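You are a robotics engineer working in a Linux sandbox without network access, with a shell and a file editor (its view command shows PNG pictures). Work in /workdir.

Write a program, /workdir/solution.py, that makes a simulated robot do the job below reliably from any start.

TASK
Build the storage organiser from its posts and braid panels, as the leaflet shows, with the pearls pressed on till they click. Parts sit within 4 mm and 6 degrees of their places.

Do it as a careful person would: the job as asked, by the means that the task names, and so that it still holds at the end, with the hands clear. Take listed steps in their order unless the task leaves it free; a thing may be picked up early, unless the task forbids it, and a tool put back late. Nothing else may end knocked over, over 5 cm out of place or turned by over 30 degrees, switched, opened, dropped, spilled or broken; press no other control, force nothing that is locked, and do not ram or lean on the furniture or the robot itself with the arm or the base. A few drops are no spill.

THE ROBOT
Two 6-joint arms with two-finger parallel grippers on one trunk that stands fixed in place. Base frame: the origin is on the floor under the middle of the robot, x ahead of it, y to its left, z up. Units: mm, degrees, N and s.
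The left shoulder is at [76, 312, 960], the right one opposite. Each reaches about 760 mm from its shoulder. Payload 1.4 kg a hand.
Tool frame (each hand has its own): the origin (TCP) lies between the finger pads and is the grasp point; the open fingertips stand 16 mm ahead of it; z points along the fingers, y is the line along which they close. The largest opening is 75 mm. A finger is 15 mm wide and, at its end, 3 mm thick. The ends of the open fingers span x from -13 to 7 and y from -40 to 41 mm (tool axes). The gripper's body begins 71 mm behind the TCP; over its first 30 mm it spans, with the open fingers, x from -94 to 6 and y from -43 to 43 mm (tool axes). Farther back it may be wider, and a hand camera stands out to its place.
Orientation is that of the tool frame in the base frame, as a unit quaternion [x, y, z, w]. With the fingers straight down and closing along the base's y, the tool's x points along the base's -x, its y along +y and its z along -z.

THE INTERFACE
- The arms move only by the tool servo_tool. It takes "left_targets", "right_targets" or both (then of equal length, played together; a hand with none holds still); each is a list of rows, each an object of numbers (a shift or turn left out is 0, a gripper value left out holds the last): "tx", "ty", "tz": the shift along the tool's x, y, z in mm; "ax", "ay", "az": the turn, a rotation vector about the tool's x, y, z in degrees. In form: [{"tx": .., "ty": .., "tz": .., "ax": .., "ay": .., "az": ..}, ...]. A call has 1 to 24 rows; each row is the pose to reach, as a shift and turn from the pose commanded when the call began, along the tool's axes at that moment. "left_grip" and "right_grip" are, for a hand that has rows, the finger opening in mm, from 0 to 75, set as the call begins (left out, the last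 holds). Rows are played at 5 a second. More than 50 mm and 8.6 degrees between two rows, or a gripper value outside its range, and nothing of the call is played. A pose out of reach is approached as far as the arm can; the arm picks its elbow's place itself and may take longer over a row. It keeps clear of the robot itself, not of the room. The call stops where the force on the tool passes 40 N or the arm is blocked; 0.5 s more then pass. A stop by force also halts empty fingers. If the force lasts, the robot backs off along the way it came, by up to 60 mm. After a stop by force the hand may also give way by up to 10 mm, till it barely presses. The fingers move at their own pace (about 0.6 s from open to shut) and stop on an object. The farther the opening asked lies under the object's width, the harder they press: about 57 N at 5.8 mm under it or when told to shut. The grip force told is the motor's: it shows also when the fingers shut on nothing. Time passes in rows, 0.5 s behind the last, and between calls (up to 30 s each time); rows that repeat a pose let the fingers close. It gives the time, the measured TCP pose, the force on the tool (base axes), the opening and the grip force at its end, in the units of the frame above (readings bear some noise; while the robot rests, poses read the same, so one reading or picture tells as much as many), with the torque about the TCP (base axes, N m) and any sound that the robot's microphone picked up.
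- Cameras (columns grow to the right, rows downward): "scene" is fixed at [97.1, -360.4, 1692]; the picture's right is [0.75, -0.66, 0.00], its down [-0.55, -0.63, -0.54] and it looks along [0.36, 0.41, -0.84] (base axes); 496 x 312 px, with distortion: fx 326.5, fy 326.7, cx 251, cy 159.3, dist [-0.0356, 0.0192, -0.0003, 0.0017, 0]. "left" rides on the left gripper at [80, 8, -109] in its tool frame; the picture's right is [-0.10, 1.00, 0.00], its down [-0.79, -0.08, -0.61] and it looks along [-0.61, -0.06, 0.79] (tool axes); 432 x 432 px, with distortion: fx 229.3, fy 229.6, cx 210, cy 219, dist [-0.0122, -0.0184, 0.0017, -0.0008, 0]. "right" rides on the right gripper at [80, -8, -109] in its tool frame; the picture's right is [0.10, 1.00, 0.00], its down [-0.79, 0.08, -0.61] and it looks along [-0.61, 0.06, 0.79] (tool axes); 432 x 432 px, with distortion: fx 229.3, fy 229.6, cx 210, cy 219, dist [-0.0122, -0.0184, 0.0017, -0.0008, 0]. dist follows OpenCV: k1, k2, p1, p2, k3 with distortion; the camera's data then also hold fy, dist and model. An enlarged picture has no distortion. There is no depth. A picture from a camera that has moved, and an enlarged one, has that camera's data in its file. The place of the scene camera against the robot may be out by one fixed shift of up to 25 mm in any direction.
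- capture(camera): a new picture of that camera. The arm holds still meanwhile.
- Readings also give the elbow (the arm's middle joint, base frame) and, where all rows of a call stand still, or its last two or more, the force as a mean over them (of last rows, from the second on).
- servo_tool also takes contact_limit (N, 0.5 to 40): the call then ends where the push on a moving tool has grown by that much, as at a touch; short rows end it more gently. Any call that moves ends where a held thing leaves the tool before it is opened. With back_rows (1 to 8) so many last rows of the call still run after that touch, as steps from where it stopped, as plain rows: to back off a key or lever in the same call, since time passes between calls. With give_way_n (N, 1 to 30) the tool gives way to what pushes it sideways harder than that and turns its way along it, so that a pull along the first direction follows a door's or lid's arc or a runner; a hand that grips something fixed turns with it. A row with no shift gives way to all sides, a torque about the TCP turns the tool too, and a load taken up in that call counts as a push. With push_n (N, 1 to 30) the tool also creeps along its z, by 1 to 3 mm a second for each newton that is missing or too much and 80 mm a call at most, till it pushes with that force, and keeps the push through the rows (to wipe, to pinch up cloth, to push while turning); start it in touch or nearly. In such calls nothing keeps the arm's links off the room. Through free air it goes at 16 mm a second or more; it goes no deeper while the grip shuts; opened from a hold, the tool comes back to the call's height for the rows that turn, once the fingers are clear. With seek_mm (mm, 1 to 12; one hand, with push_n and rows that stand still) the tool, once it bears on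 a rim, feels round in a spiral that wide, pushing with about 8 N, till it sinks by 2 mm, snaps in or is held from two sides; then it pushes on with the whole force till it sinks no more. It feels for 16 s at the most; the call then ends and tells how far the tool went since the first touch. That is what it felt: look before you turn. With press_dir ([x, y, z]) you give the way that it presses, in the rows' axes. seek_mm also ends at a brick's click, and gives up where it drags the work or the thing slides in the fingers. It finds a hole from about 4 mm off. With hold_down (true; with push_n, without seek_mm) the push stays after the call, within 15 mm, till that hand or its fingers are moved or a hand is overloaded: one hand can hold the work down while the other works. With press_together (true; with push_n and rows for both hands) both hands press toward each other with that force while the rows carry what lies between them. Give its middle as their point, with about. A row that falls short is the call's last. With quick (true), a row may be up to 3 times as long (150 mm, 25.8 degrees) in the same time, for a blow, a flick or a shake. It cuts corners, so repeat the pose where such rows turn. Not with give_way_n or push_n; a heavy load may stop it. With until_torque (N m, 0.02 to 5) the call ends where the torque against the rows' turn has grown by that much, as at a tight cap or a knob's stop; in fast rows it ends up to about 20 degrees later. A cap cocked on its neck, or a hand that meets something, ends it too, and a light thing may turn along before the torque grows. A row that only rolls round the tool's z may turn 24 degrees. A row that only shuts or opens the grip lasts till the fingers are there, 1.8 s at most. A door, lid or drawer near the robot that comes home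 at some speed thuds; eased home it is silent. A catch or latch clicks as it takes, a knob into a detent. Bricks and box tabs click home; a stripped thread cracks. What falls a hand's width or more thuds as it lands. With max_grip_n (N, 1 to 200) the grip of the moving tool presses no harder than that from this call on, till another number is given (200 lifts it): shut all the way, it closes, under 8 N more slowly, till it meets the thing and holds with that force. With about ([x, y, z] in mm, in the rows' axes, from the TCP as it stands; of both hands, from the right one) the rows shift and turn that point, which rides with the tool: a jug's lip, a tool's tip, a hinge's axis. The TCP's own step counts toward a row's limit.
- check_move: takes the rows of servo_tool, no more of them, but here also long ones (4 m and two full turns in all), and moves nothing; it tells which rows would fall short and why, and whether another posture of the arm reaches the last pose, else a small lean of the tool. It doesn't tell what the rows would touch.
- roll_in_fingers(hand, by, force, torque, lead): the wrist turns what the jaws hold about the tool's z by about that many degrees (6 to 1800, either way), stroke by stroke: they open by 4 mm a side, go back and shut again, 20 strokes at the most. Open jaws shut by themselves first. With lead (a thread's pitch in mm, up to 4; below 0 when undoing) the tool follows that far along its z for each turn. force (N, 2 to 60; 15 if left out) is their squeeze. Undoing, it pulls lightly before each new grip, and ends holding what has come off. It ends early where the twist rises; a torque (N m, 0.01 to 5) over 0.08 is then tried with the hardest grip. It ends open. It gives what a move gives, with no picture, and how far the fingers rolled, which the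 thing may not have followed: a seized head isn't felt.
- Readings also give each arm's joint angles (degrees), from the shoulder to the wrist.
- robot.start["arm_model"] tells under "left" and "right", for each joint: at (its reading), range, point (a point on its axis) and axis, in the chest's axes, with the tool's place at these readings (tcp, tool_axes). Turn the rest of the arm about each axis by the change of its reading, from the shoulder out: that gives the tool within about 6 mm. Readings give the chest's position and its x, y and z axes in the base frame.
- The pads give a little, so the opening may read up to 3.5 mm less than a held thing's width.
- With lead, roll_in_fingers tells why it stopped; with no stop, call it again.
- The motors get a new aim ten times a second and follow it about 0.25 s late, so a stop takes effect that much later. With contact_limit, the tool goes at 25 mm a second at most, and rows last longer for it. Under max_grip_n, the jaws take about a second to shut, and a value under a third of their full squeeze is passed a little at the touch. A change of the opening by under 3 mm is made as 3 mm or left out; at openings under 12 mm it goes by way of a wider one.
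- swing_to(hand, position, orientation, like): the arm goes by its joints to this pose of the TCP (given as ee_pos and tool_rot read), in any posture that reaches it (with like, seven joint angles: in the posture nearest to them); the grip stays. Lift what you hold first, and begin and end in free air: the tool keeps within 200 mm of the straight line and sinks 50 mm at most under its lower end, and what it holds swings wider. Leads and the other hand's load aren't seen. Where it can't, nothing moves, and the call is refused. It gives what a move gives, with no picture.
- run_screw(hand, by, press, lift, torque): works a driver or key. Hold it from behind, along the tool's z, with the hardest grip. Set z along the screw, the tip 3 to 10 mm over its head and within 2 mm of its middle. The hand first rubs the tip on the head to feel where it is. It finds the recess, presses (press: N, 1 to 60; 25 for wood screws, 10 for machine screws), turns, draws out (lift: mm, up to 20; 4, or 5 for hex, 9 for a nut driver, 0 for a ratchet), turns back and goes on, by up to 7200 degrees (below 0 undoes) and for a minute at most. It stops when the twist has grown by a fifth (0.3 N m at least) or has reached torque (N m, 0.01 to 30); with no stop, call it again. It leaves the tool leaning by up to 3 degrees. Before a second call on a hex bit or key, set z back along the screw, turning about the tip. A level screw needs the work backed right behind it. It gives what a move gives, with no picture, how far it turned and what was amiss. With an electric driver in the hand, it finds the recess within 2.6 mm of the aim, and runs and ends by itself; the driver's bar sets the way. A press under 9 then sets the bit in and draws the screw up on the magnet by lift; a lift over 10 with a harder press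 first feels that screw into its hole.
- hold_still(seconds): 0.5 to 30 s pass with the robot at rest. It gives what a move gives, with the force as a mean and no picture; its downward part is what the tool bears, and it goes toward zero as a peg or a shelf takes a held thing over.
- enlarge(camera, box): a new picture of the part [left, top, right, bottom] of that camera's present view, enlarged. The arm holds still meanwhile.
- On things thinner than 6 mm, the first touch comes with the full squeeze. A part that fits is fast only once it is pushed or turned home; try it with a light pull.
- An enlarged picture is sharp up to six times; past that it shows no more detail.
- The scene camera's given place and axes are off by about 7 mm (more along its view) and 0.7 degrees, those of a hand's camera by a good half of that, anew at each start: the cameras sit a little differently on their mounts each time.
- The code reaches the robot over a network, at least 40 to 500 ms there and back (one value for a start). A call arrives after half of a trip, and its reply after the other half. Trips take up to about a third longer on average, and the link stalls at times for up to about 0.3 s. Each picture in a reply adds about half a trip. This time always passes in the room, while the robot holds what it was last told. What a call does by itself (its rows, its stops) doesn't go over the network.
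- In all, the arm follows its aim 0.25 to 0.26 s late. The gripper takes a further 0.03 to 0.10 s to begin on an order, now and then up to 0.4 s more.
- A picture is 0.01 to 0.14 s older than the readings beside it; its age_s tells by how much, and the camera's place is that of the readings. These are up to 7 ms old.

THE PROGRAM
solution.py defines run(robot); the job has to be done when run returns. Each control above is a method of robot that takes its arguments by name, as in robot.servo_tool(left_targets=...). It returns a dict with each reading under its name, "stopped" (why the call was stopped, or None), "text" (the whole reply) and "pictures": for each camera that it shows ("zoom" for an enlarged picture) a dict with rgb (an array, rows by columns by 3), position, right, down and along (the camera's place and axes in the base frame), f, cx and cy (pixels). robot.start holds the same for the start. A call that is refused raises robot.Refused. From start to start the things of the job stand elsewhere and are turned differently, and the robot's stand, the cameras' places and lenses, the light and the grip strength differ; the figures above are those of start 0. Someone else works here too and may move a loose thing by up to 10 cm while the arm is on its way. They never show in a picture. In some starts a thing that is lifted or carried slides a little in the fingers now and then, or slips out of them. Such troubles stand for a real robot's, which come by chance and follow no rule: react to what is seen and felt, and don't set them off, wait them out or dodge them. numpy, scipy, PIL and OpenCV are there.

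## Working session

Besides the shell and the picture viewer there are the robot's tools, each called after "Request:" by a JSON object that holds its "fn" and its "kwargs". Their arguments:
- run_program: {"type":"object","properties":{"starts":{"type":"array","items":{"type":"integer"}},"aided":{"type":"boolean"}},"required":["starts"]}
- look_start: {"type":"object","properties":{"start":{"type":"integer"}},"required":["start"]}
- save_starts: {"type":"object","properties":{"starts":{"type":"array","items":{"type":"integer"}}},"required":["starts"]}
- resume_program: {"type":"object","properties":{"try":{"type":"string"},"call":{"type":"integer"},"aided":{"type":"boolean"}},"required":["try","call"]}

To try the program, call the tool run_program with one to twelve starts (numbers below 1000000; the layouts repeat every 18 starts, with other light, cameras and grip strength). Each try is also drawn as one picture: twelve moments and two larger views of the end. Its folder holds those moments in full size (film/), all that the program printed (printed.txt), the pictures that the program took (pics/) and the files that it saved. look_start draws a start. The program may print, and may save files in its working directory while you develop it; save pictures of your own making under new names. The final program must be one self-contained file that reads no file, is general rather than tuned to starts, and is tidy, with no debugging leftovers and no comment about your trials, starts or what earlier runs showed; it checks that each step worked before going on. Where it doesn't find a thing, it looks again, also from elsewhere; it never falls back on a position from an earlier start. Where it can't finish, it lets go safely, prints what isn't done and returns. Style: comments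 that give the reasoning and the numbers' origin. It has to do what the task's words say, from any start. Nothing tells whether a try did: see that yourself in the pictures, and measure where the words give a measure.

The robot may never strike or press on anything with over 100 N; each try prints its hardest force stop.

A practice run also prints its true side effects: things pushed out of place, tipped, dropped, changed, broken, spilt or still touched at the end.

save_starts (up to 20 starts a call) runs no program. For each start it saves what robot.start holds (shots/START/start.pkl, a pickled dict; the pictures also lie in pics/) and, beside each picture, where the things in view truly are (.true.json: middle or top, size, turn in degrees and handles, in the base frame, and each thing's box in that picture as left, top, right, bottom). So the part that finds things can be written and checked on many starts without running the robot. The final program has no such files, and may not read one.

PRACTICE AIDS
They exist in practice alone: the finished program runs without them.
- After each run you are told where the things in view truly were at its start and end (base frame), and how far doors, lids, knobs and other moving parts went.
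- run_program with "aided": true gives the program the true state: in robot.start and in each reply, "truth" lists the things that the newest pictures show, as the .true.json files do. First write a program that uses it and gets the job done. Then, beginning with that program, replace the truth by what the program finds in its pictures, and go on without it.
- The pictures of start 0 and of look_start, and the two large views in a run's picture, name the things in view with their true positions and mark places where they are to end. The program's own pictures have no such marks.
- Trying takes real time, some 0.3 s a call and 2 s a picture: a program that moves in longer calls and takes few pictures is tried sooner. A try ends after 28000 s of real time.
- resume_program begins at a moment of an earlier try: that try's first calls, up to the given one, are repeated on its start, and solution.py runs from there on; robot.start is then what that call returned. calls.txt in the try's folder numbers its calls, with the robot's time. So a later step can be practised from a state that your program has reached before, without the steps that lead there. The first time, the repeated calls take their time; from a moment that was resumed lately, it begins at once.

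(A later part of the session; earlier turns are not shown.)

```bash
cd /workdir && ls -la . src tmp | head -120 && wc -l src/*.py *.py
```

```text
.:
total 64
drwxr-xr-x  8 agent agent 4096 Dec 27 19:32 .
drwxr-xr-x 22 root  root  4096 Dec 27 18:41 ..
-rw-r--r--  1 agent agent 1410 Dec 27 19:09 head.py
-rw-r--r--  1 agent agent 2696 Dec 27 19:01 kin0.py
-rw-r--r--  1 agent agent 2266 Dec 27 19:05 kin1.py
-rw-r--r--  1 agent agent 1127 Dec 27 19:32 lib.py
-rw-r--r--  1 agent agent 1020 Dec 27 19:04 mont.py
drwxr-xr-x  2 agent agent 4096 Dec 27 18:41 pics
drwxr-xr-x 11 agent agent 4096 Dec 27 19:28 runs
drwxr-xr-x 20 agent agent 4096 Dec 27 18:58 shots
-rw-r--r--  1 agent agent 2835 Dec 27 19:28 solution.py
drwxr-xr-x  2 agent agent 4096 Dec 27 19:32 src
drwxr-xr-x  3 agent agent 4096 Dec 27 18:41 start0
drwxr-xr-x  2 agent agent 4096 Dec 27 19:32 tmp
-rw-r--r--  1 agent agent 3539 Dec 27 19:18 vis0.py

src:
total 40
drwxr-xr-x 2 agent agent  4096 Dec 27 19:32 .
drwxr-xr-x 8 agent agent  4096 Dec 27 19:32 ..
-rw-r--r-- 1 agent agent  3781 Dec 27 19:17 a_geom.py
-rw-r--r-- 1 agent agent  5668 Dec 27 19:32 b_parts.py
-rw-r--r-- 1 agent agent 12202 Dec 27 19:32 c_vision.py
-rw-r--r-- 1 agent agent  7664 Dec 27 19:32 d_kin.py

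tmp:
total 367812
drwxr-xr-x 2 agent agent      4096 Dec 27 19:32 .
drwxr-xr-x 8 agent agent      4096 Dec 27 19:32 ..
-rw-r--r-- 1 agent agent      2881 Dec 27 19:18 b1.py
-rw-r--r-- 1 agent agent      2408 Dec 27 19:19 c1.py
-rw-r--r-- 1 agent agent      1775 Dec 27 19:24 c2.py
-rw-r--r-- 1 agent agent       922 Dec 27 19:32 cal0.pkl
-rw-r--r-- 1 agent agent 370343375 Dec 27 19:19 calib.pkl
-rw-r--r-- 1 agent agent      1341 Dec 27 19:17 g1.py
-rw-r--r-- 1 agent agent      2749 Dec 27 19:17 g2.py
-rw-r--r-- 1 agent agent   2895277 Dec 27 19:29 m.png
-rw-r--r-- 1 agent agent   3356262 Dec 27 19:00 m2.png
-rw-r--r-- 1 agent agent      1278 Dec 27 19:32 p1.py
  129 src/a_geom.py
  117 src/b_parts.py
  256 src/c_vision.py
  148 src/d_kin.py
   22 head.py
   47 kin0.py
   46 kin1.py
   16 lib.py
   17 mont.py
   49 solution.py
   65 vis0.py
  912 total
```

```bash
cd /workdir && cat src/a_geom.py src/b_parts.py
```

```text
import cv2
import numpy as np
from scipy.optimize import least_squares
from scipy.spatial import ConvexHull
from scipy.spatial.transform import Rotation

# ---------------------------------------------------------------- geometry
# A pose is a 4 x 4 matrix. Lengths are mm, angles degrees.

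EX, EY, EZ = np.eye(3)


def turn(vector):
    return cv2.Rodrigues(np.radians(np.asarray(vector, float)))[0]


def turn_of(matrix):
    return np.degrees(Rotation.from_matrix(matrix).as_rotvec())


def pose(shift=(0, 0, 0), rot=None):
    out = np.eye(4)
    out[:3, 3] = shift
    if rot is not None:
        out[:3, :3] = rot
    return out


def pose6(six):
    return pose(six[:3], turn(six[3:6]))


def six_of(frame):
    return np.r_[frame[:3, 3], turn_of(frame[:3, :3])]


def flat(x, y, z, yaw):
    return pose((x, y, z), turn((0, 0, yaw)))


def inv(frame):
    return pose(-frame[:3, :3].T @ frame[:3, 3], frame[:3, :3].T)


def apply(frame, points):
    return np.asarray(points, float) @ frame[:3, :3].T + frame[:3, 3]


def shifted(frame, shift):
    return pose(frame[:3, 3] + shift, frame[:3, :3])


def yaw_of(frame):
    return np.degrees(np.arctan2(frame[1, 0], frame[0, 0]))


def lean_of(frame):
    return np.degrees(np.arccos(np.clip(frame[2, 2], -1, 1)))


def wrap(angle, period=360.0):
    return (angle + period / 2) % period - period / 2


def unit(vector):
    return vector / np.maximum(np.linalg.norm(vector, axis=-1, keepdims=True), 1e-9)


def tool_axes(yaw, tilt, side=0.0):
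    """Fingers down, leaned by tilt away from the camera and by side along the closing line."""
    return turn((0, 0, yaw)) @ turn((0, -tilt, 0)) @ turn((side, 0, 0)) @ np.diag([-1.0, 1, -1])


class Solid:
    """A convex body, kept as its corners and its faces (normal . point <= offset)."""

    def __init__(self, corners, faces=None):
        self.corners = np.asarray(corners, float)
        if faces is None:
            faces = np.unique(np.round(ConvexHull(self.corners).equations, 5), axis=0)
        self.faces = faces

    def at(self, frame):
        return Solid(apply(frame, self.corners), self.faces @ inv(frame))

    def hides(self, eye, points, grow=-0.15):
        """Whether the sight line from eye to each point passes through the body."""
        start = self.faces[:, :3] @ eye + self.faces[:, 3] - grow
        rate = (points - eye) @ self.faces[:, :3].T
        rate[np.abs(rate) < 1e-9] = 1e-9
        cross = -start / rate
        enter = np.where(rate < 0, cross, 0).max(1)
        leave = np.where(rate > 0, cross, 1).min(1)
        return enter < leave

    def distance(self, points):
        """A lower bound of each point's distance, negative inside."""
        return (points @ self.faces[:, :3].T + self.faces[:, 3]).max(-1)


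def box(x0, x1, y0, y1, z0, z1):
    return Solid([(x, y, z) for x in (x0, x1) for y in (y0, y1) for z in (z0, z1)])


def lines(segments, step):
    """Samples along straight edges: rows of point (3), direction (3) and polarity.

    Polarity +1 means that the picture is brighter on the left of the direction, as seen
    from the camera; 0 leaves it open.
    """
    rows = []
    for a, b, *sign in segments:
        a, b = np.array(a, float), np.array(b, float)
        length = np.linalg.norm(b - a)
        trim = min(0.22, 1.5 / length)
        for t in np.linspace(trim, 1 - trim, max(2, int(round(length / step)) + 1)):
            rows.append(np.r_[a + t * (b - a), (b - a) / length, sign[0] if sign else 0])
    return np.array(rows)


def ring(corners, sign=0):
    return [(a, b, sign) for a, b in zip(corners, list(corners[1:]) + [corners[0]])]


def square(x, y, z, half):
    return [(x - half, y - half, z), (x + half, y - half, z),
            (x + half, y + half, z), (x - half, y + half, z)]


# ---------------------------------------------------------------- the kit
# Sizes were measured in enlarged pictures of the parts.

BOARD_Z = 749.0                  # top of the black work board; the table is 9 mm lower
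TABLE_Z = 740.0
BASE_Z = 765.0                   # top of the base and of the spare drilled block
PITCH = 100.0                    # between neighbouring holes of the base
HOLE = 6.2                       # half width of a hole
TENON, TENON_LENGTH = 5.5, 12.0  # half width and length of a post's foot
POST_HEIGHT = 66.0               # from its shoulder to its top
CORE, LUG, GROOVE = 6.0, 11.0, 4.2
STUD_RADIUS, STUD_HEIGHT = 3.0, 8.0
BALL_RADIUS, BALL_Z = 11.0, 19.0
COLLAR_RADIUS, COLLAR_HEIGHT = 10.0, 11.0
PANEL_HALF, PANEL_THICK, PANEL_HEIGHT = 43.0, 3.0, 62.0
CORNERS = [(1, 1), (-1, 1), (-1, -1), (1, -1)]


class Shape:
    """Convex solids for hiding and collisions, and the edges that a camera can see."""

    def __init__(self, solids, segments, step, curved=None):
        self.solids, self.curved = solids, curved
        self.straight = lines(segments, step) if segments else np.zeros((0, 7))

    def edges(self, eye):
        rows = self.straight
        for solid in self.solids:
            rows = rows[~solid.hides(eye, rows[:, :3], -0.35)]
        return np.r_[rows, self.curved(eye)] if self.curved else rows


def circle(centre, axis, radius, count):
    u = unit(np.cross(axis, EX if abs(axis[0]) < 0.9 else EY))
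    v = np.cross(axis, u)
    angle = np.linspace(0, 2 * np.pi, count, endpoint=False)[:, None]
    out = np.cos(angle) * u + np.sin(angle) * v
    return np.c_[centre + radius * out, np.cross(axis, out), np.zeros(count)]


def flanks(eye, radius, z0, z1, count):
    """The two outlines of an upright cylinder."""
    spread = np.arccos(min(1.0, radius / max(np.hypot(*eye[:2]), 1e-6)))
    angles = np.arctan2(eye[1], eye[0]) + np.array([-spread, spread])
    return np.array([(radius * np.cos(a), radius * np.sin(a), z, 0, 0, 1, 0)
                     for a in angles for z in np.linspace(z0, z1, count)])


def prism(radius, z0, z1):
    return Solid(np.r_[circle(z0 * EZ, EZ, radius, 12), circle(z1 * EZ, EZ, radius, 12)][:, :3])


def stud_edges(eye):
    rim = circle((POST_HEIGHT + STUD_HEIGHT) * EZ, EZ, STUD_RADIUS - 1.3, 12)
    foot = circle(POST_HEIGHT * EZ, EZ, STUD_RADIUS, 16)
    return np.r_[flanks(eye, STUD_RADIUS, POST_HEIGHT + 1, POST_HEIGHT + 6, 5),
                 rim[rim[:, :2] @ eye[:2] < 0], foot[foot[:, :2] @ eye[:2] > 0]]


def post_shape(stud):
    """A square core with a lug at each corner; the origin is at the shoulder over the tenon."""
    top = POST_HEIGHT
    solids = [box(-CORE, CORE, -CORE, CORE, 0, top),
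              box(-TENON, TENON, -TENON, TENON, -TENON_LENGTH, 0)]
    segments = ring(square(0, 0, -TENON_LENGTH, TENON))
    outer, inner = LUG - 0.2, GROOVE + 0.2    # the lugs' edges are slightly rounded
    for sx, sy in CORNERS:
        solids.append(box(sx * GROOVE, sx * LUG, sy * GROOVE, sy * LUG, 0, top))
        outline = [(sx * x, sy * y) for x, y in
                   [(CORE, inner), (outer, inner), (outer, outer), (inner, outer), (inner, CORE)]]
        segments += [((x, y, 1), (x, y, top - 1)) for x, y in outline[1:4]]
        for z in (0.2, top - 0.2):
            segments += [((*a, z), (*b, z)) for a, b in zip(outline, outline[1:])] * 2
        segments += [((sx * TENON, sy * TENON, -TENON_LENGTH), (sx * TENON, sy * TENON, 0))] * 2
    for axis in (turn((0, 0, 90 * k)) for k in range(4)):
        segments.append((axis @ (CORE - 0.2, -GROOVE, top - 0.2), axis @ (CORE - 0.2, GROOVE, top - 0.2)))
    if stud:
        solids.append(prism(STUD_RADIUS, top, top + STUD_HEIGHT - 0.7))
    return Shape(solids, segments, 3.5, stud_edges if stud else None)


def pearl_edges(eye):
    """The ball's outline, the collar's flanks and rims, and the socket's mouth."""
    centre = BALL_Z * EZ
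    reach = np.linalg.norm(eye - centre)
    toward = (eye - centre) / reach
    ball = circle(centre + toward * BALL_RADIUS ** 2 / reach, toward,
                  BALL_RADIUS * np.sqrt(1 - (BALL_RADIUS / reach) ** 2), 56)
    ball = ball[~COLLAR.hides(eye, ball[:, :3], 0.5) & (ball[:, 2] > COLLAR_HEIGHT + 1)]
    rows = [flanks(eye, COLLAR_RADIUS, 1.5, COLLAR_HEIGHT - 1.5, 7)]
    for z, facing in ((0.2, eye[2] < 0), (COLLAR_HEIGHT - 0.2, eye[2] > COLLAR_HEIGHT)):
        rim = circle(z * EZ, EZ, COLLAR_RADIUS - 0.15, 40)
        rows.append(rim[facing | ((eye[:2] - rim[:, :2]) * rim[:, :2]).sum(1).__gt__(0)])
    if eye[2] < -0.25 * reach:
        rows.append(circle(0 * EZ, EZ, 3.7, 16))
    rows = np.vstack(rows)
    sight = rows[:, :3] - eye
    along = np.clip((sight @ (centre - eye)) / (sight ** 2).sum(1), 0, 1)
    clear = np.linalg.norm(eye + along[:, None] * sight - centre, axis=1) > BALL_RADIUS + 0.2
    return np.r_[ball, rows[clear]]


def plate_shape(xs, ys, half_x, half_y):
    """A drilled plate; the origin is the middle of its top, which is lighter than its holes."""
    holes = [edge for x in xs for y in ys for edge in ring(square(x, y, 0, HOLE), -1)]
    return Shape([box(-half_x, half_x, -half_y, half_y, -16, 0)], holes, 2.0)


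COLLAR = prism(COLLAR_RADIUS, 0, COLLAR_HEIGHT)
PEARL = Shape([COLLAR, Solid(np.vstack([circle((BALL_Z + BALL_RADIUS * np.sin(a)) * EZ, EZ,
                                               BALL_RADIUS * np.cos(a), 8)[:, :3]
                                        for a in np.radians([-35, 0, 35, 70])]))],
              [], 0, pearl_edges)
LIGHT_POST, DARK_POST = post_shape(True), post_shape(False)
BASE = plate_shape((-PITCH / 2, PITCH / 2), (-PITCH, 0, PITCH), 70.5, 120.5)
```

```bash
cd /workdir && cat src/c_vision.py src/d_kin.py
```

```text
# ---------------------------------------------------------------- seeing


class Body:
    """A rigid thing whose pose can be fitted. A hand is a body that carries a camera."""

    def __init__(self, shape, frame, kind=""):
        self.shape, self.pose, self.kind = shape, frame, kind

    def solids(self):
        return [solid.at(self.pose) for solid in self.shape.solids]


class Picture:
    """One picture, taken from hand (a Body) by the camera at mount in the tool's frame."""

    def __init__(self, raw):
        self.rgb = np.asarray(raw["rgb"]).astype(np.float32)
        self.focal = np.array([raw["f"], raw.get("fy", raw["f"])])
        self.centre = np.array([raw["cx"], raw["cy"]])
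        self.dist = raw.get("dist")
        axes = np.array([raw["right"], raw["down"], raw["along"]]).T
        self.read = pose(raw["position"], Rotation.from_matrix(axes).as_matrix())
        self.hand = self.mount = self.side = None
        self.maps = {}

    @property
    def camera(self):
        return self.hand.pose @ self.mount

    def pixels(self, points):
        """Where points, given in the camera's frame, appear."""
        xy = points[..., :2] / np.maximum(points[..., 2:], 5)
        if self.dist is not None:
            k1, k2, p1, p2 = self.dist[:4]
            x, y = xy[..., 0], xy[..., 1]
            r2 = np.minimum(x * x + y * y, 2.2)
            gain = 1 + k1 * r2 + k2 * r2 * r2
            xy = np.stack([x * gain + 2 * p1 * x * y + p2 * (r2 + 2 * x * x),
                           y * gain + p1 * (r2 + 2 * y * y) + 2 * p2 * x * y], -1)
        return xy * self.focal + self.centre

    def project(self, points):
        return self.pixels(apply(inv(self.camera), points))

    def inside(self, uv, border=3):
        limit = np.array(self.rgb.shape[1::-1]) - 1 - border
        return ((uv > border) & (uv < limit)).all(-1)

    def sample(self, uv, image=None):
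        image = self.rgb if image is None else image
        flat_uv = np.clip(uv.reshape(-1, 2), -9, 9999).astype(np.float32)
        count = len(flat_uv)
        grid = np.resize(flat_uv, (count // 1024 + 1, 1024, 2))
        out = cv2.remap(image, grid, None, cv2.INTER_LINEAR, borderMode=cv2.BORDER_REPLICATE)
        return out.reshape((-1,) + image.shape[2:])[:count].reshape(uv.shape[:-1] + image.shape[2:])

    def hidden(self, points, bodies, grow=0.8):
        """Which points are out of sight behind the fingers or these bodies."""
        eye = self.camera[:3, 3]
        out = np.zeros(len(points), bool)
        for body in [self.hand, *bodies]:
            frame = inv(body.pose)
            local_eye, local = apply(frame, eye), apply(frame, points)
            for solid in body.shape.solids:
                out |= solid.hides(local_eye, local, grow)
        return out

    def visible_edges(self, body, others):
        rows = body.shape.edges(apply(inv(body.pose), self.camera[:3, 3]))
        points = apply(body.pose, rows[:, :3])
        local = apply(inv(self.camera), points)
        keep = self.inside(self.pixels(local)) & (local[:, 2] > 20)
        if body is not self.hand:
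            keep[keep] = ~self.hidden(points[keep], [o for o in others if o is not body])
        return rows[keep]

    def normals(self, frame, rows):
        """Pixels and edge normals of a body's edge samples, the body being at frame."""
        local = inv(self.camera) @ frame
        uv = self.pixels(apply(local, rows[:, :3]))
        along = unit(self.pixels(apply(local, rows[:, :3] + 0.2 * rows[:, 3:6])) - uv)
        return uv, np.c_[along[:, 1], -along[:, 0]]

    def find_edges(self, uv, normal, polarity, reach):
        """The likeliest edge within reach (px) along each normal, and its contrast."""
        offsets = np.arange(-np.ceil(reach) - 2, np.ceil(reach) + 2.01, 0.5)
        grid = uv[:, None] + offsets[None, :, None] * normal[:, None]
        along = np.c_[-normal[:, 1], normal[:, 0]][:, None]
        profile = sum(self.sample(grid + k * along) for k in (-1.5, -0.5, 0.5, 1.5)) / 4
        step = profile[:, 4:] + profile[:, 3:-1] - profile[:, 1:-3] - profile[:, :-4]
        size = np.linalg.norm(step, axis=2)
        size[step.sum(2) * polarity[:, None] < 0] = 0
        peak = (size[:, 1:-1] >= size[:, :-2]) & (size[:, 1:-1] > size[:, 2:])
        contrast = peak * size[:, 1:-1] / (profile.sum(2)[:, 3:-3] + 120)
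        offsets = offsets[3:-3]
        best = np.argmax(np.sqrt(contrast) * np.exp(-0.5 * (offsets / reach) ** 2), 1)
        row = np.arange(len(best))
        a, b, c = (size[row, best + k] for k in range(3))
        found = offsets[best] + 0.25 * np.clip((a - c) / np.minimum(a - 2 * b + c, -1e-6), -1, 1)
        return uv + found[:, None] * normal, contrast[row, best]

    def edge_map(self, blur):
        """The local structure tensor of the log colours, which lighting leaves much alone."""
        blur = round(max(blur, 0.5) * 2) / 2
        if blur not in self.maps:
            log = cv2.GaussianBlur(np.log(self.rgb + 30), (0, 0), max(0.7, 0.5 * blur))
            gx, gy = (cv2.Sobel(log, cv2.CV_32F, *d, scale=max(1, blur ** 0.5) / 8) for d in ((1, 0), (0, 1)))
            tensor = np.dstack([(gx * gx).sum(2), (gx * gy).sum(2), (gy * gy).sum(2)])
            self.maps[blur] = cv2.GaussianBlur(tensor, (0, 0), 0.7 * blur)
        return self.maps[blur]

    def edge_score(self, uv, normal, blur):
        """From 0 to 1: how clearly an edge with this normal passes through each pixel."""
        xx, xy, yy = np.moveaxis(self.sample(uv, self.edge_map(blur)), -1, 0)
        nx, ny = normal[..., 0], normal[..., 1]
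        across = np.maximum(xx * nx * nx + 2 * xy * nx * ny + yy * ny * ny, 0)
        strength = np.maximum(np.sqrt(across) - 1.5 * np.sqrt(np.maximum(xx + yy - across, 0)), 0)
        return strength / (strength + 0.06) * self.inside(uv)

    def scale(self, point):
        """Pixels per mm at a point."""
        return self.focal[0] / max(apply(inv(self.camera), point)[2], 30)


class Fit:
    """Fits the poses of bodies and hands to the edges in pictures, held by soft ties."""

    def __init__(self, pictures, others=()):
        self.pictures, self.others = list(pictures), list(others)
        self.free, self.shown, self.ties = [], [], []
        self.support, self.information = {}, None

    def tie(self, body, sigma, frame=None, to=None, axes=None, shown=True):
        """body lies at frame (on the body to, else in the room) within sigma.

        sigma holds three shifts and three turns, along the axes of the pose axes, which is
        given in the body's own frame.
        """
        if frame is None:
            frame = body.pose if to is None else inv(to.pose) @ body.pose
        self.ties.append((body, to, frame, np.eye(4) if axes is None else axes, np.array(sigma, float)))
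        if body not in self.free:
            self.free.append(body)
            if shown:
                self.shown.append(body)
        return self

    def tie_hands(self, shift=0.7, angle=0.15):
        """The calibrated arm is good to about this much (its gears' play remains)."""
        for hand in {id(p.hand): p.hand for p in self.pictures}.values():
            self.tie(hand, [shift] * 3 + [angle] * 3, shown=False)
        return self

    def slot(self, body):
        return slice(6 * self.free.index(body), 6 * self.free.index(body) + 6)

    def measure(self, reach):
        found = []
        for picture in self.pictures:
            for body in self.shown:
                rows = picture.visible_edges(body, self.shown + self.others)
                if len(rows):
                    scale = picture.scale(apply(body.pose, rows[:, :3].mean(0)))
                    pixels = float(np.clip(reach * scale, 1.5, 25))
                    uv, normal = picture.normals(body.pose, rows)
                    edge, contrast = picture.find_edges(uv, normal, rows[:, 6], pixels)
                    found.append((picture, body, rows[:, :3], edge, normal, contrast, pixels, scale))
        return found

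    def step(self, found):
        size = 6 * len(self.free)
        matrix, gradient = np.zeros((size, size)), np.zeros(size)
        counts = {body: np.zeros(2) for body in self.shown}
        for picture, body, points, edge, normal, contrast, pixels, scale in found:
            to_camera = inv(picture.camera) @ body.pose
            local = apply(to_camera, points)
            miss = ((picture.pixels(local) - edge) * normal).sum(1)
            slope = np.c_[normal, -(normal * local[:, :2]).sum(1) / local[:, 2]] * picture.focal[0] / local[:, 2:]
            rows = np.zeros((len(miss), size))
            in_body = slope @ to_camera[:3, :3]
            rows[:, self.slot(body)] = np.c_[in_body, np.radians(np.cross(points, in_body))]
            if picture.hand in self.free:
                in_hand = slope @ picture.mount[:3, :3].T
                lever = apply(picture.mount, local)
                rows[:, self.slot(picture.hand)] -= np.c_[in_hand, np.radians(np.cross(lever, in_hand))]
            # Samples on one edge share their errors, so each counts as rather noisy.
            noise = np.hypot(0.45, 0.2 * scale)
            weight = np.clip(contrast / 0.08 - 0.25, 0, 1) / (1 + (miss / (0.55 * pixels)) ** 2) ** 2 / noise ** 2
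            matrix += rows.T @ (weight[:, None] * rows)
            gradient += rows.T @ (weight * miss)
            counts[body] += ((contrast > 0.03) & (np.abs(miss) < max(0.7, 0.4 * scale))).sum(), len(miss)
        self.support = {body: (good / max(total, 1), int(good)) for body, (good, total) in counts.items()}
        self.information = matrix.copy()
        for body, to, frame, axes, sigma in self.ties:
            relative = body.pose if to is None else inv(to.pose) @ body.pose
            miss = six_of(inv(frame @ axes) @ relative @ axes) / sigma
            rows = np.zeros((6, size))
            rows[:, self.slot(body)] = adjoint(inv(axes)) / sigma[:, None]
            if to in self.free:
                rows[:, self.slot(to)] = -adjoint(inv(relative @ axes)) / sigma[:, None]
            matrix += rows.T @ rows
            gradient += rows.T @ miss
        self.covariance = np.linalg.inv(matrix)
        change = -self.covariance @ gradient
        for body in self.free:
            body.pose = body.pose @ pose6(change[self.slot(body)])

    def solve(self, reaches=(2.5, 1.5, 0.9, 0.6)):
        """reaches: how far (mm) to look for each edge, pass by pass."""
        for reach in reaches:
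            found = self.measure(reach)
            for _ in range(3):
                self.step(found)
        return self


def adjoint(frame):
    """Carries a small motion (mm, degrees) from a frame's axes to those of its parent."""
    rot = frame[:3, :3]
    out = np.zeros((6, 6))
    out[:3, :3] = out[3:, 3:] = rot
    out[:3, 3:] = np.radians(np.cross(frame[:3, 3], rot.T).T)
    return out


def search(pictures, body, frames, shifts, step, others=()):
    """Moves body to the best of the frames, each tried at all shifts; returns the score."""
    best = (-1.0, body.pose)
    for frame in frames:
        body.pose = frame
        total, count = np.zeros(len(shifts)), 0
        for picture in pictures:
            rows = picture.visible_edges(body, others)
            rows = rows[::max(1, len(rows) // 130)]
            if len(rows) < 8:
                continue
            _, normal = picture.normals(frame, rows)
            uv = picture.project(apply(frame, rows[:, :3])[None] + shifts[:, None])
            blur = 0.4 * step * picture.scale(frame[:3, 3])
            total += picture.edge_score(uv, normal[None], blur).sum(1)
            count += len(rows)
        index = int(total.argmax())
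        if count and total[index] / (count + 10) > best[0]:
            best = (total[index] / (count + 10), shifted(frame, shifts[index]))
    body.pose = best[1]
    return best[0]


def grid(reach, step, first=EX, second=EY, second_reach=None):
    """Shifts that cover a rectangle."""
    a, b = (np.linspace(-r, r, 2 * int(round(r / step)) + 1)
            for r in (reach, reach if second_reach is None else second_reach))
    return (a[:, None, None] * first + b[None, :, None] * second).reshape(-1, 3)


# ---------------------------------------------------------------- the arms' geometry
# side is +1 for the left arm and -1 for the right. The six moving joints' axes, points and
# ranges are those of robot.start["arm_model"], turned to the posture REST.

REST = np.array([0.0, 0, 90, 0, 90, 0])
RANGE = np.array([[-148, 173], [-88, 118], [2, 175], [-88, 88], [2, 178], [-118, 118]], float)
JOINT_POINTS = np.array([(60, 0, 960), (80, 0, 960), (80, 0, 1224), (325, 0, 1284),
                         (399, 0, 1284), (399, 0, 1284)], float)
UPPER_ARM, FOREARM, ELBOW_BEND = 264.0, np.hypot(245, 60), np.arctan2(60, 245)
WRIST_LINK, TOOL_LENGTH, TOOL_OFFSET = 74.0, 166.3, 44.0


def chain(side, joints):
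    """The tool's pose, and each joint's axis and point."""
    frame, axes, points = np.eye(4), [], []
    for axis, point, angle in zip((-side * EZ, EY, EY, EY, side * EZ, -side * EX),
                                  JOINT_POINTS + 300 * side * EY, joints - REST):
        axes.append(frame[:3, :3] @ axis)
        points.append(apply(frame, point))
        rot = turn(axis * angle)
        frame = frame @ pose(point - rot @ point, rot)
    tool = pose((399 + TOOL_LENGTH, 300 * side, 1284 - TOOL_OFFSET), turn((0, 90, 0)))
    return frame @ tool, np.array(axes), np.array(points)


def joints_for(side, tool):
    """The elbow-up posture for a pose; out of reach, the elbow comes out straight."""
    rot = tool[:3, :3]
    wrist = tool[:3, 3] - TOOL_LENGTH * rot[:, 2] - TOOL_OFFSET * rot[:, 0] - (60, 300 * side, 960)
    swing = np.arctan2(wrist[1], wrist[0])
    local = turn((0, 0, -np.degrees(swing))) @ rot
    pitch = np.arctan2(-local[2, 2], local[0, 2])
    sway = np.arcsin(np.clip(local[1, 2], -1, 1))
    across = (turn((0, np.degrees(pitch), 0)) @ turn((0, 0, np.degrees(sway)))).T @ local[:, 0]
    out = np.hypot(*wrist[:2]) - 20 - WRIST_LINK * np.cos(pitch)
    up = wrist[2] + WRIST_LINK * np.sin(pitch)
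    cosine = (out ** 2 + up ** 2 - UPPER_ARM ** 2 - FOREARM ** 2) / (2 * UPPER_ARM * FOREARM)
    bend = np.arccos(np.clip(cosine, -1, 1))
    shoulder = np.arctan2(out, up) - np.arctan2(FOREARM * np.sin(bend), UPPER_ARM + FOREARM * np.cos(bend))
    elbow = bend + ELBOW_BEND
    return np.degrees([-side * swing, shoulder, elbow, pitch + np.pi / 2 - shoulder - elbow,
                       np.pi / 2 + side * sway, -side * np.arctan2(across[1], -across[2])])


def joint_room(joints):
    """Degrees left to the nearest limit; a nearly straight elbow or a locked wrist counts as one."""
    room = np.minimum(joints - RANGE[:, 0], RANGE[:, 1] - joints)
    return min(room.min(), (joints[2] - 26) / 2, room[4] - 8)


def camera_mount(side):
    """Where the hand's camera is meant to sit, in the tool's frame."""
    axes = [[-0.0974 * side, -0.787, -0.6092], [0.9952, -0.077 * side, -0.0597 * side], [0, -0.6122, 0.7907]]
    return pose((80.1, 7.8 * side, -109.6), Rotation.from_matrix(axes).as_matrix())


def hand_shape(opening):
    """The fingers and the gripper's body as the hand's own camera sees them."""
    solids, segments = [box(-94, 8, -62, 62, -130, -64)], []
    for sign in (-1, 1):
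        def at(x, y, z):
            return x, sign * (opening / 2 + y), z
        solids.append(Solid([at(x, y, z) for x, z, thick in
                             [(6.5, 15, 2), (-8, 15, 2), (-46, -42, 2), (8, -54, 22), (8, -72, 23), (-60, -72, 23)]
                             for y in (0, thick)]))
        segments += [(at(-11.7, 0, 10), at(-38.1, 0, -30), -sign), (at(7, 1.9, 11), at(7, 5.6, -10), sign),
                     (at(7, 7.1, -16), at(7.5, 19.9, -48), sign)] + [(at(5.8, 0.2, 14), at(5.8, 1.4, 14), sign)] * 2
    shape = Shape(solids, [], 0)
    shape.outline = Shape([], segments, 2.5)
    return shape


class Calibration:
    """What lies between the motors' readings and the true poses, learnt from the drilled plates.

    Each arm has six joint offsets, a shift and lean of its root, a small pose error of the hand
    and a sag of its three pitch joints. Each plate adds its x, y and yaw.
    """

    SIGMA = np.array([1.2, 2.5, 3, 4, 1.5, 3, 12, 8, 6, 0.6, 0.6, 0.2, 1, 1, 1, 0.3, 0.3, 0.3, 0.8, 0.8, 0.8])

    def __init__(self):
        self.errors = {side: np.zeros(len(self.SIGMA)) for side in (1, -1)}
        self.mount = {side: camera_mount(side) for side in (1, -1)}
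        self.plates, self.sightings = {}, []

    def true(self, side, read, errors=None):
        errors = self.errors[side] if errors is None else errors
        joints = joints_for(side, read)
        nominal, axes, points = chain(side, joints)
        weight = apply(nominal, (-TOOL_OFFSET, 0, -120))
        joints = joints + errors[:6]
        joints[1:4] += errors[18:] * (np.cross(weight - points, -EZ) * axes).sum(1)[1:4] / 300
        root = pose((60, 300 * side, 960))
        return root @ pose6(errors[6:12]) @ inv(root) @ chain(side, joints)[0] @ pose6(errors[12:18])

    def reading(self, side, tool):
        """The reading at which the tool truly stands at this pose."""
        read = tool
        for _ in range(4):
            read = read @ inv(self.true(side, read)) @ tool
        return read

    def place(self, picture):
        """Gives a picture the best known pose of its camera."""
        picture.mount = self.mount[picture.side]
        picture.hand.pose = self.true(picture.side, picture.read @ inv(camera_mount(picture.side)))
        return picture

    def add(self, picture, name, plate, information):
        """Notes where a picture shows a plate; information is the fit's, in the plate's axes."""
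        self.plates.setdefault(name, np.array([*plate.pose[:2, 3], yaw_of(plate.pose)]))
        spread = np.linalg.inv(information + 1e-4 * np.eye(6)) + np.diag([0.5] * 3 + [0.1] * 3) ** 2
        self.sightings.append((picture.side, picture.read @ inv(camera_mount(picture.side)),
                               inv(picture.camera) @ plate.pose, name,
                               np.linalg.cholesky(np.linalg.inv(spread)).T))

    def plate(self, name):
        x, y, yaw = self.plates[name]
        return flat(x, y, BASE_Z, yaw)

    def solve(self, passes=3):
        names, count = list(self.plates), len(self.SIGMA)
        sigma = np.r_[self.SIGMA, self.SIGMA, np.full(3 * len(names), 1e4)]
        values = np.concatenate([self.errors[1], self.errors[-1], *self.plates.values()])
        for _ in range(passes):
            matrix, gradient = np.diag(sigma ** -2), values / sigma ** 2
            for side, read, seen, name, weight in self.sightings:
                used = np.r_[np.arange(count) + (count if side < 0 else 0),
                             2 * count + 3 * names.index(name) + np.arange(3)]

                def miss(part):
                    tool = self.true(side, read, part[:count])
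                    plate = flat(*part[count:-1], BASE_Z, part[-1])
                    # The readings are right to some millimetres, which pins the frame itself.
                    return np.r_[weight @ six_of(inv(tool @ self.mount[side] @ seen) @ plate),
                                 (tool[:3, 3] - read[:3, 3]) / 20]

                now = miss(values[used])
                slope = np.array([miss(values[used] + 1e-3 * d) - now for d in np.eye(len(used))]).T / 1e-3
                trust = 1 / max(1.0, np.linalg.norm(now) / 5)
                matrix[np.ix_(used, used)] += trust * slope.T @ slope
                gradient[used] += trust * slope.T @ now
            values = values - np.linalg.solve(matrix, gradient)
        self.errors = {1: values[:count], -1: values[count:2 * count]}
        self.plates = dict(zip(names, values[2 * count:].reshape(-1, 3)))
```

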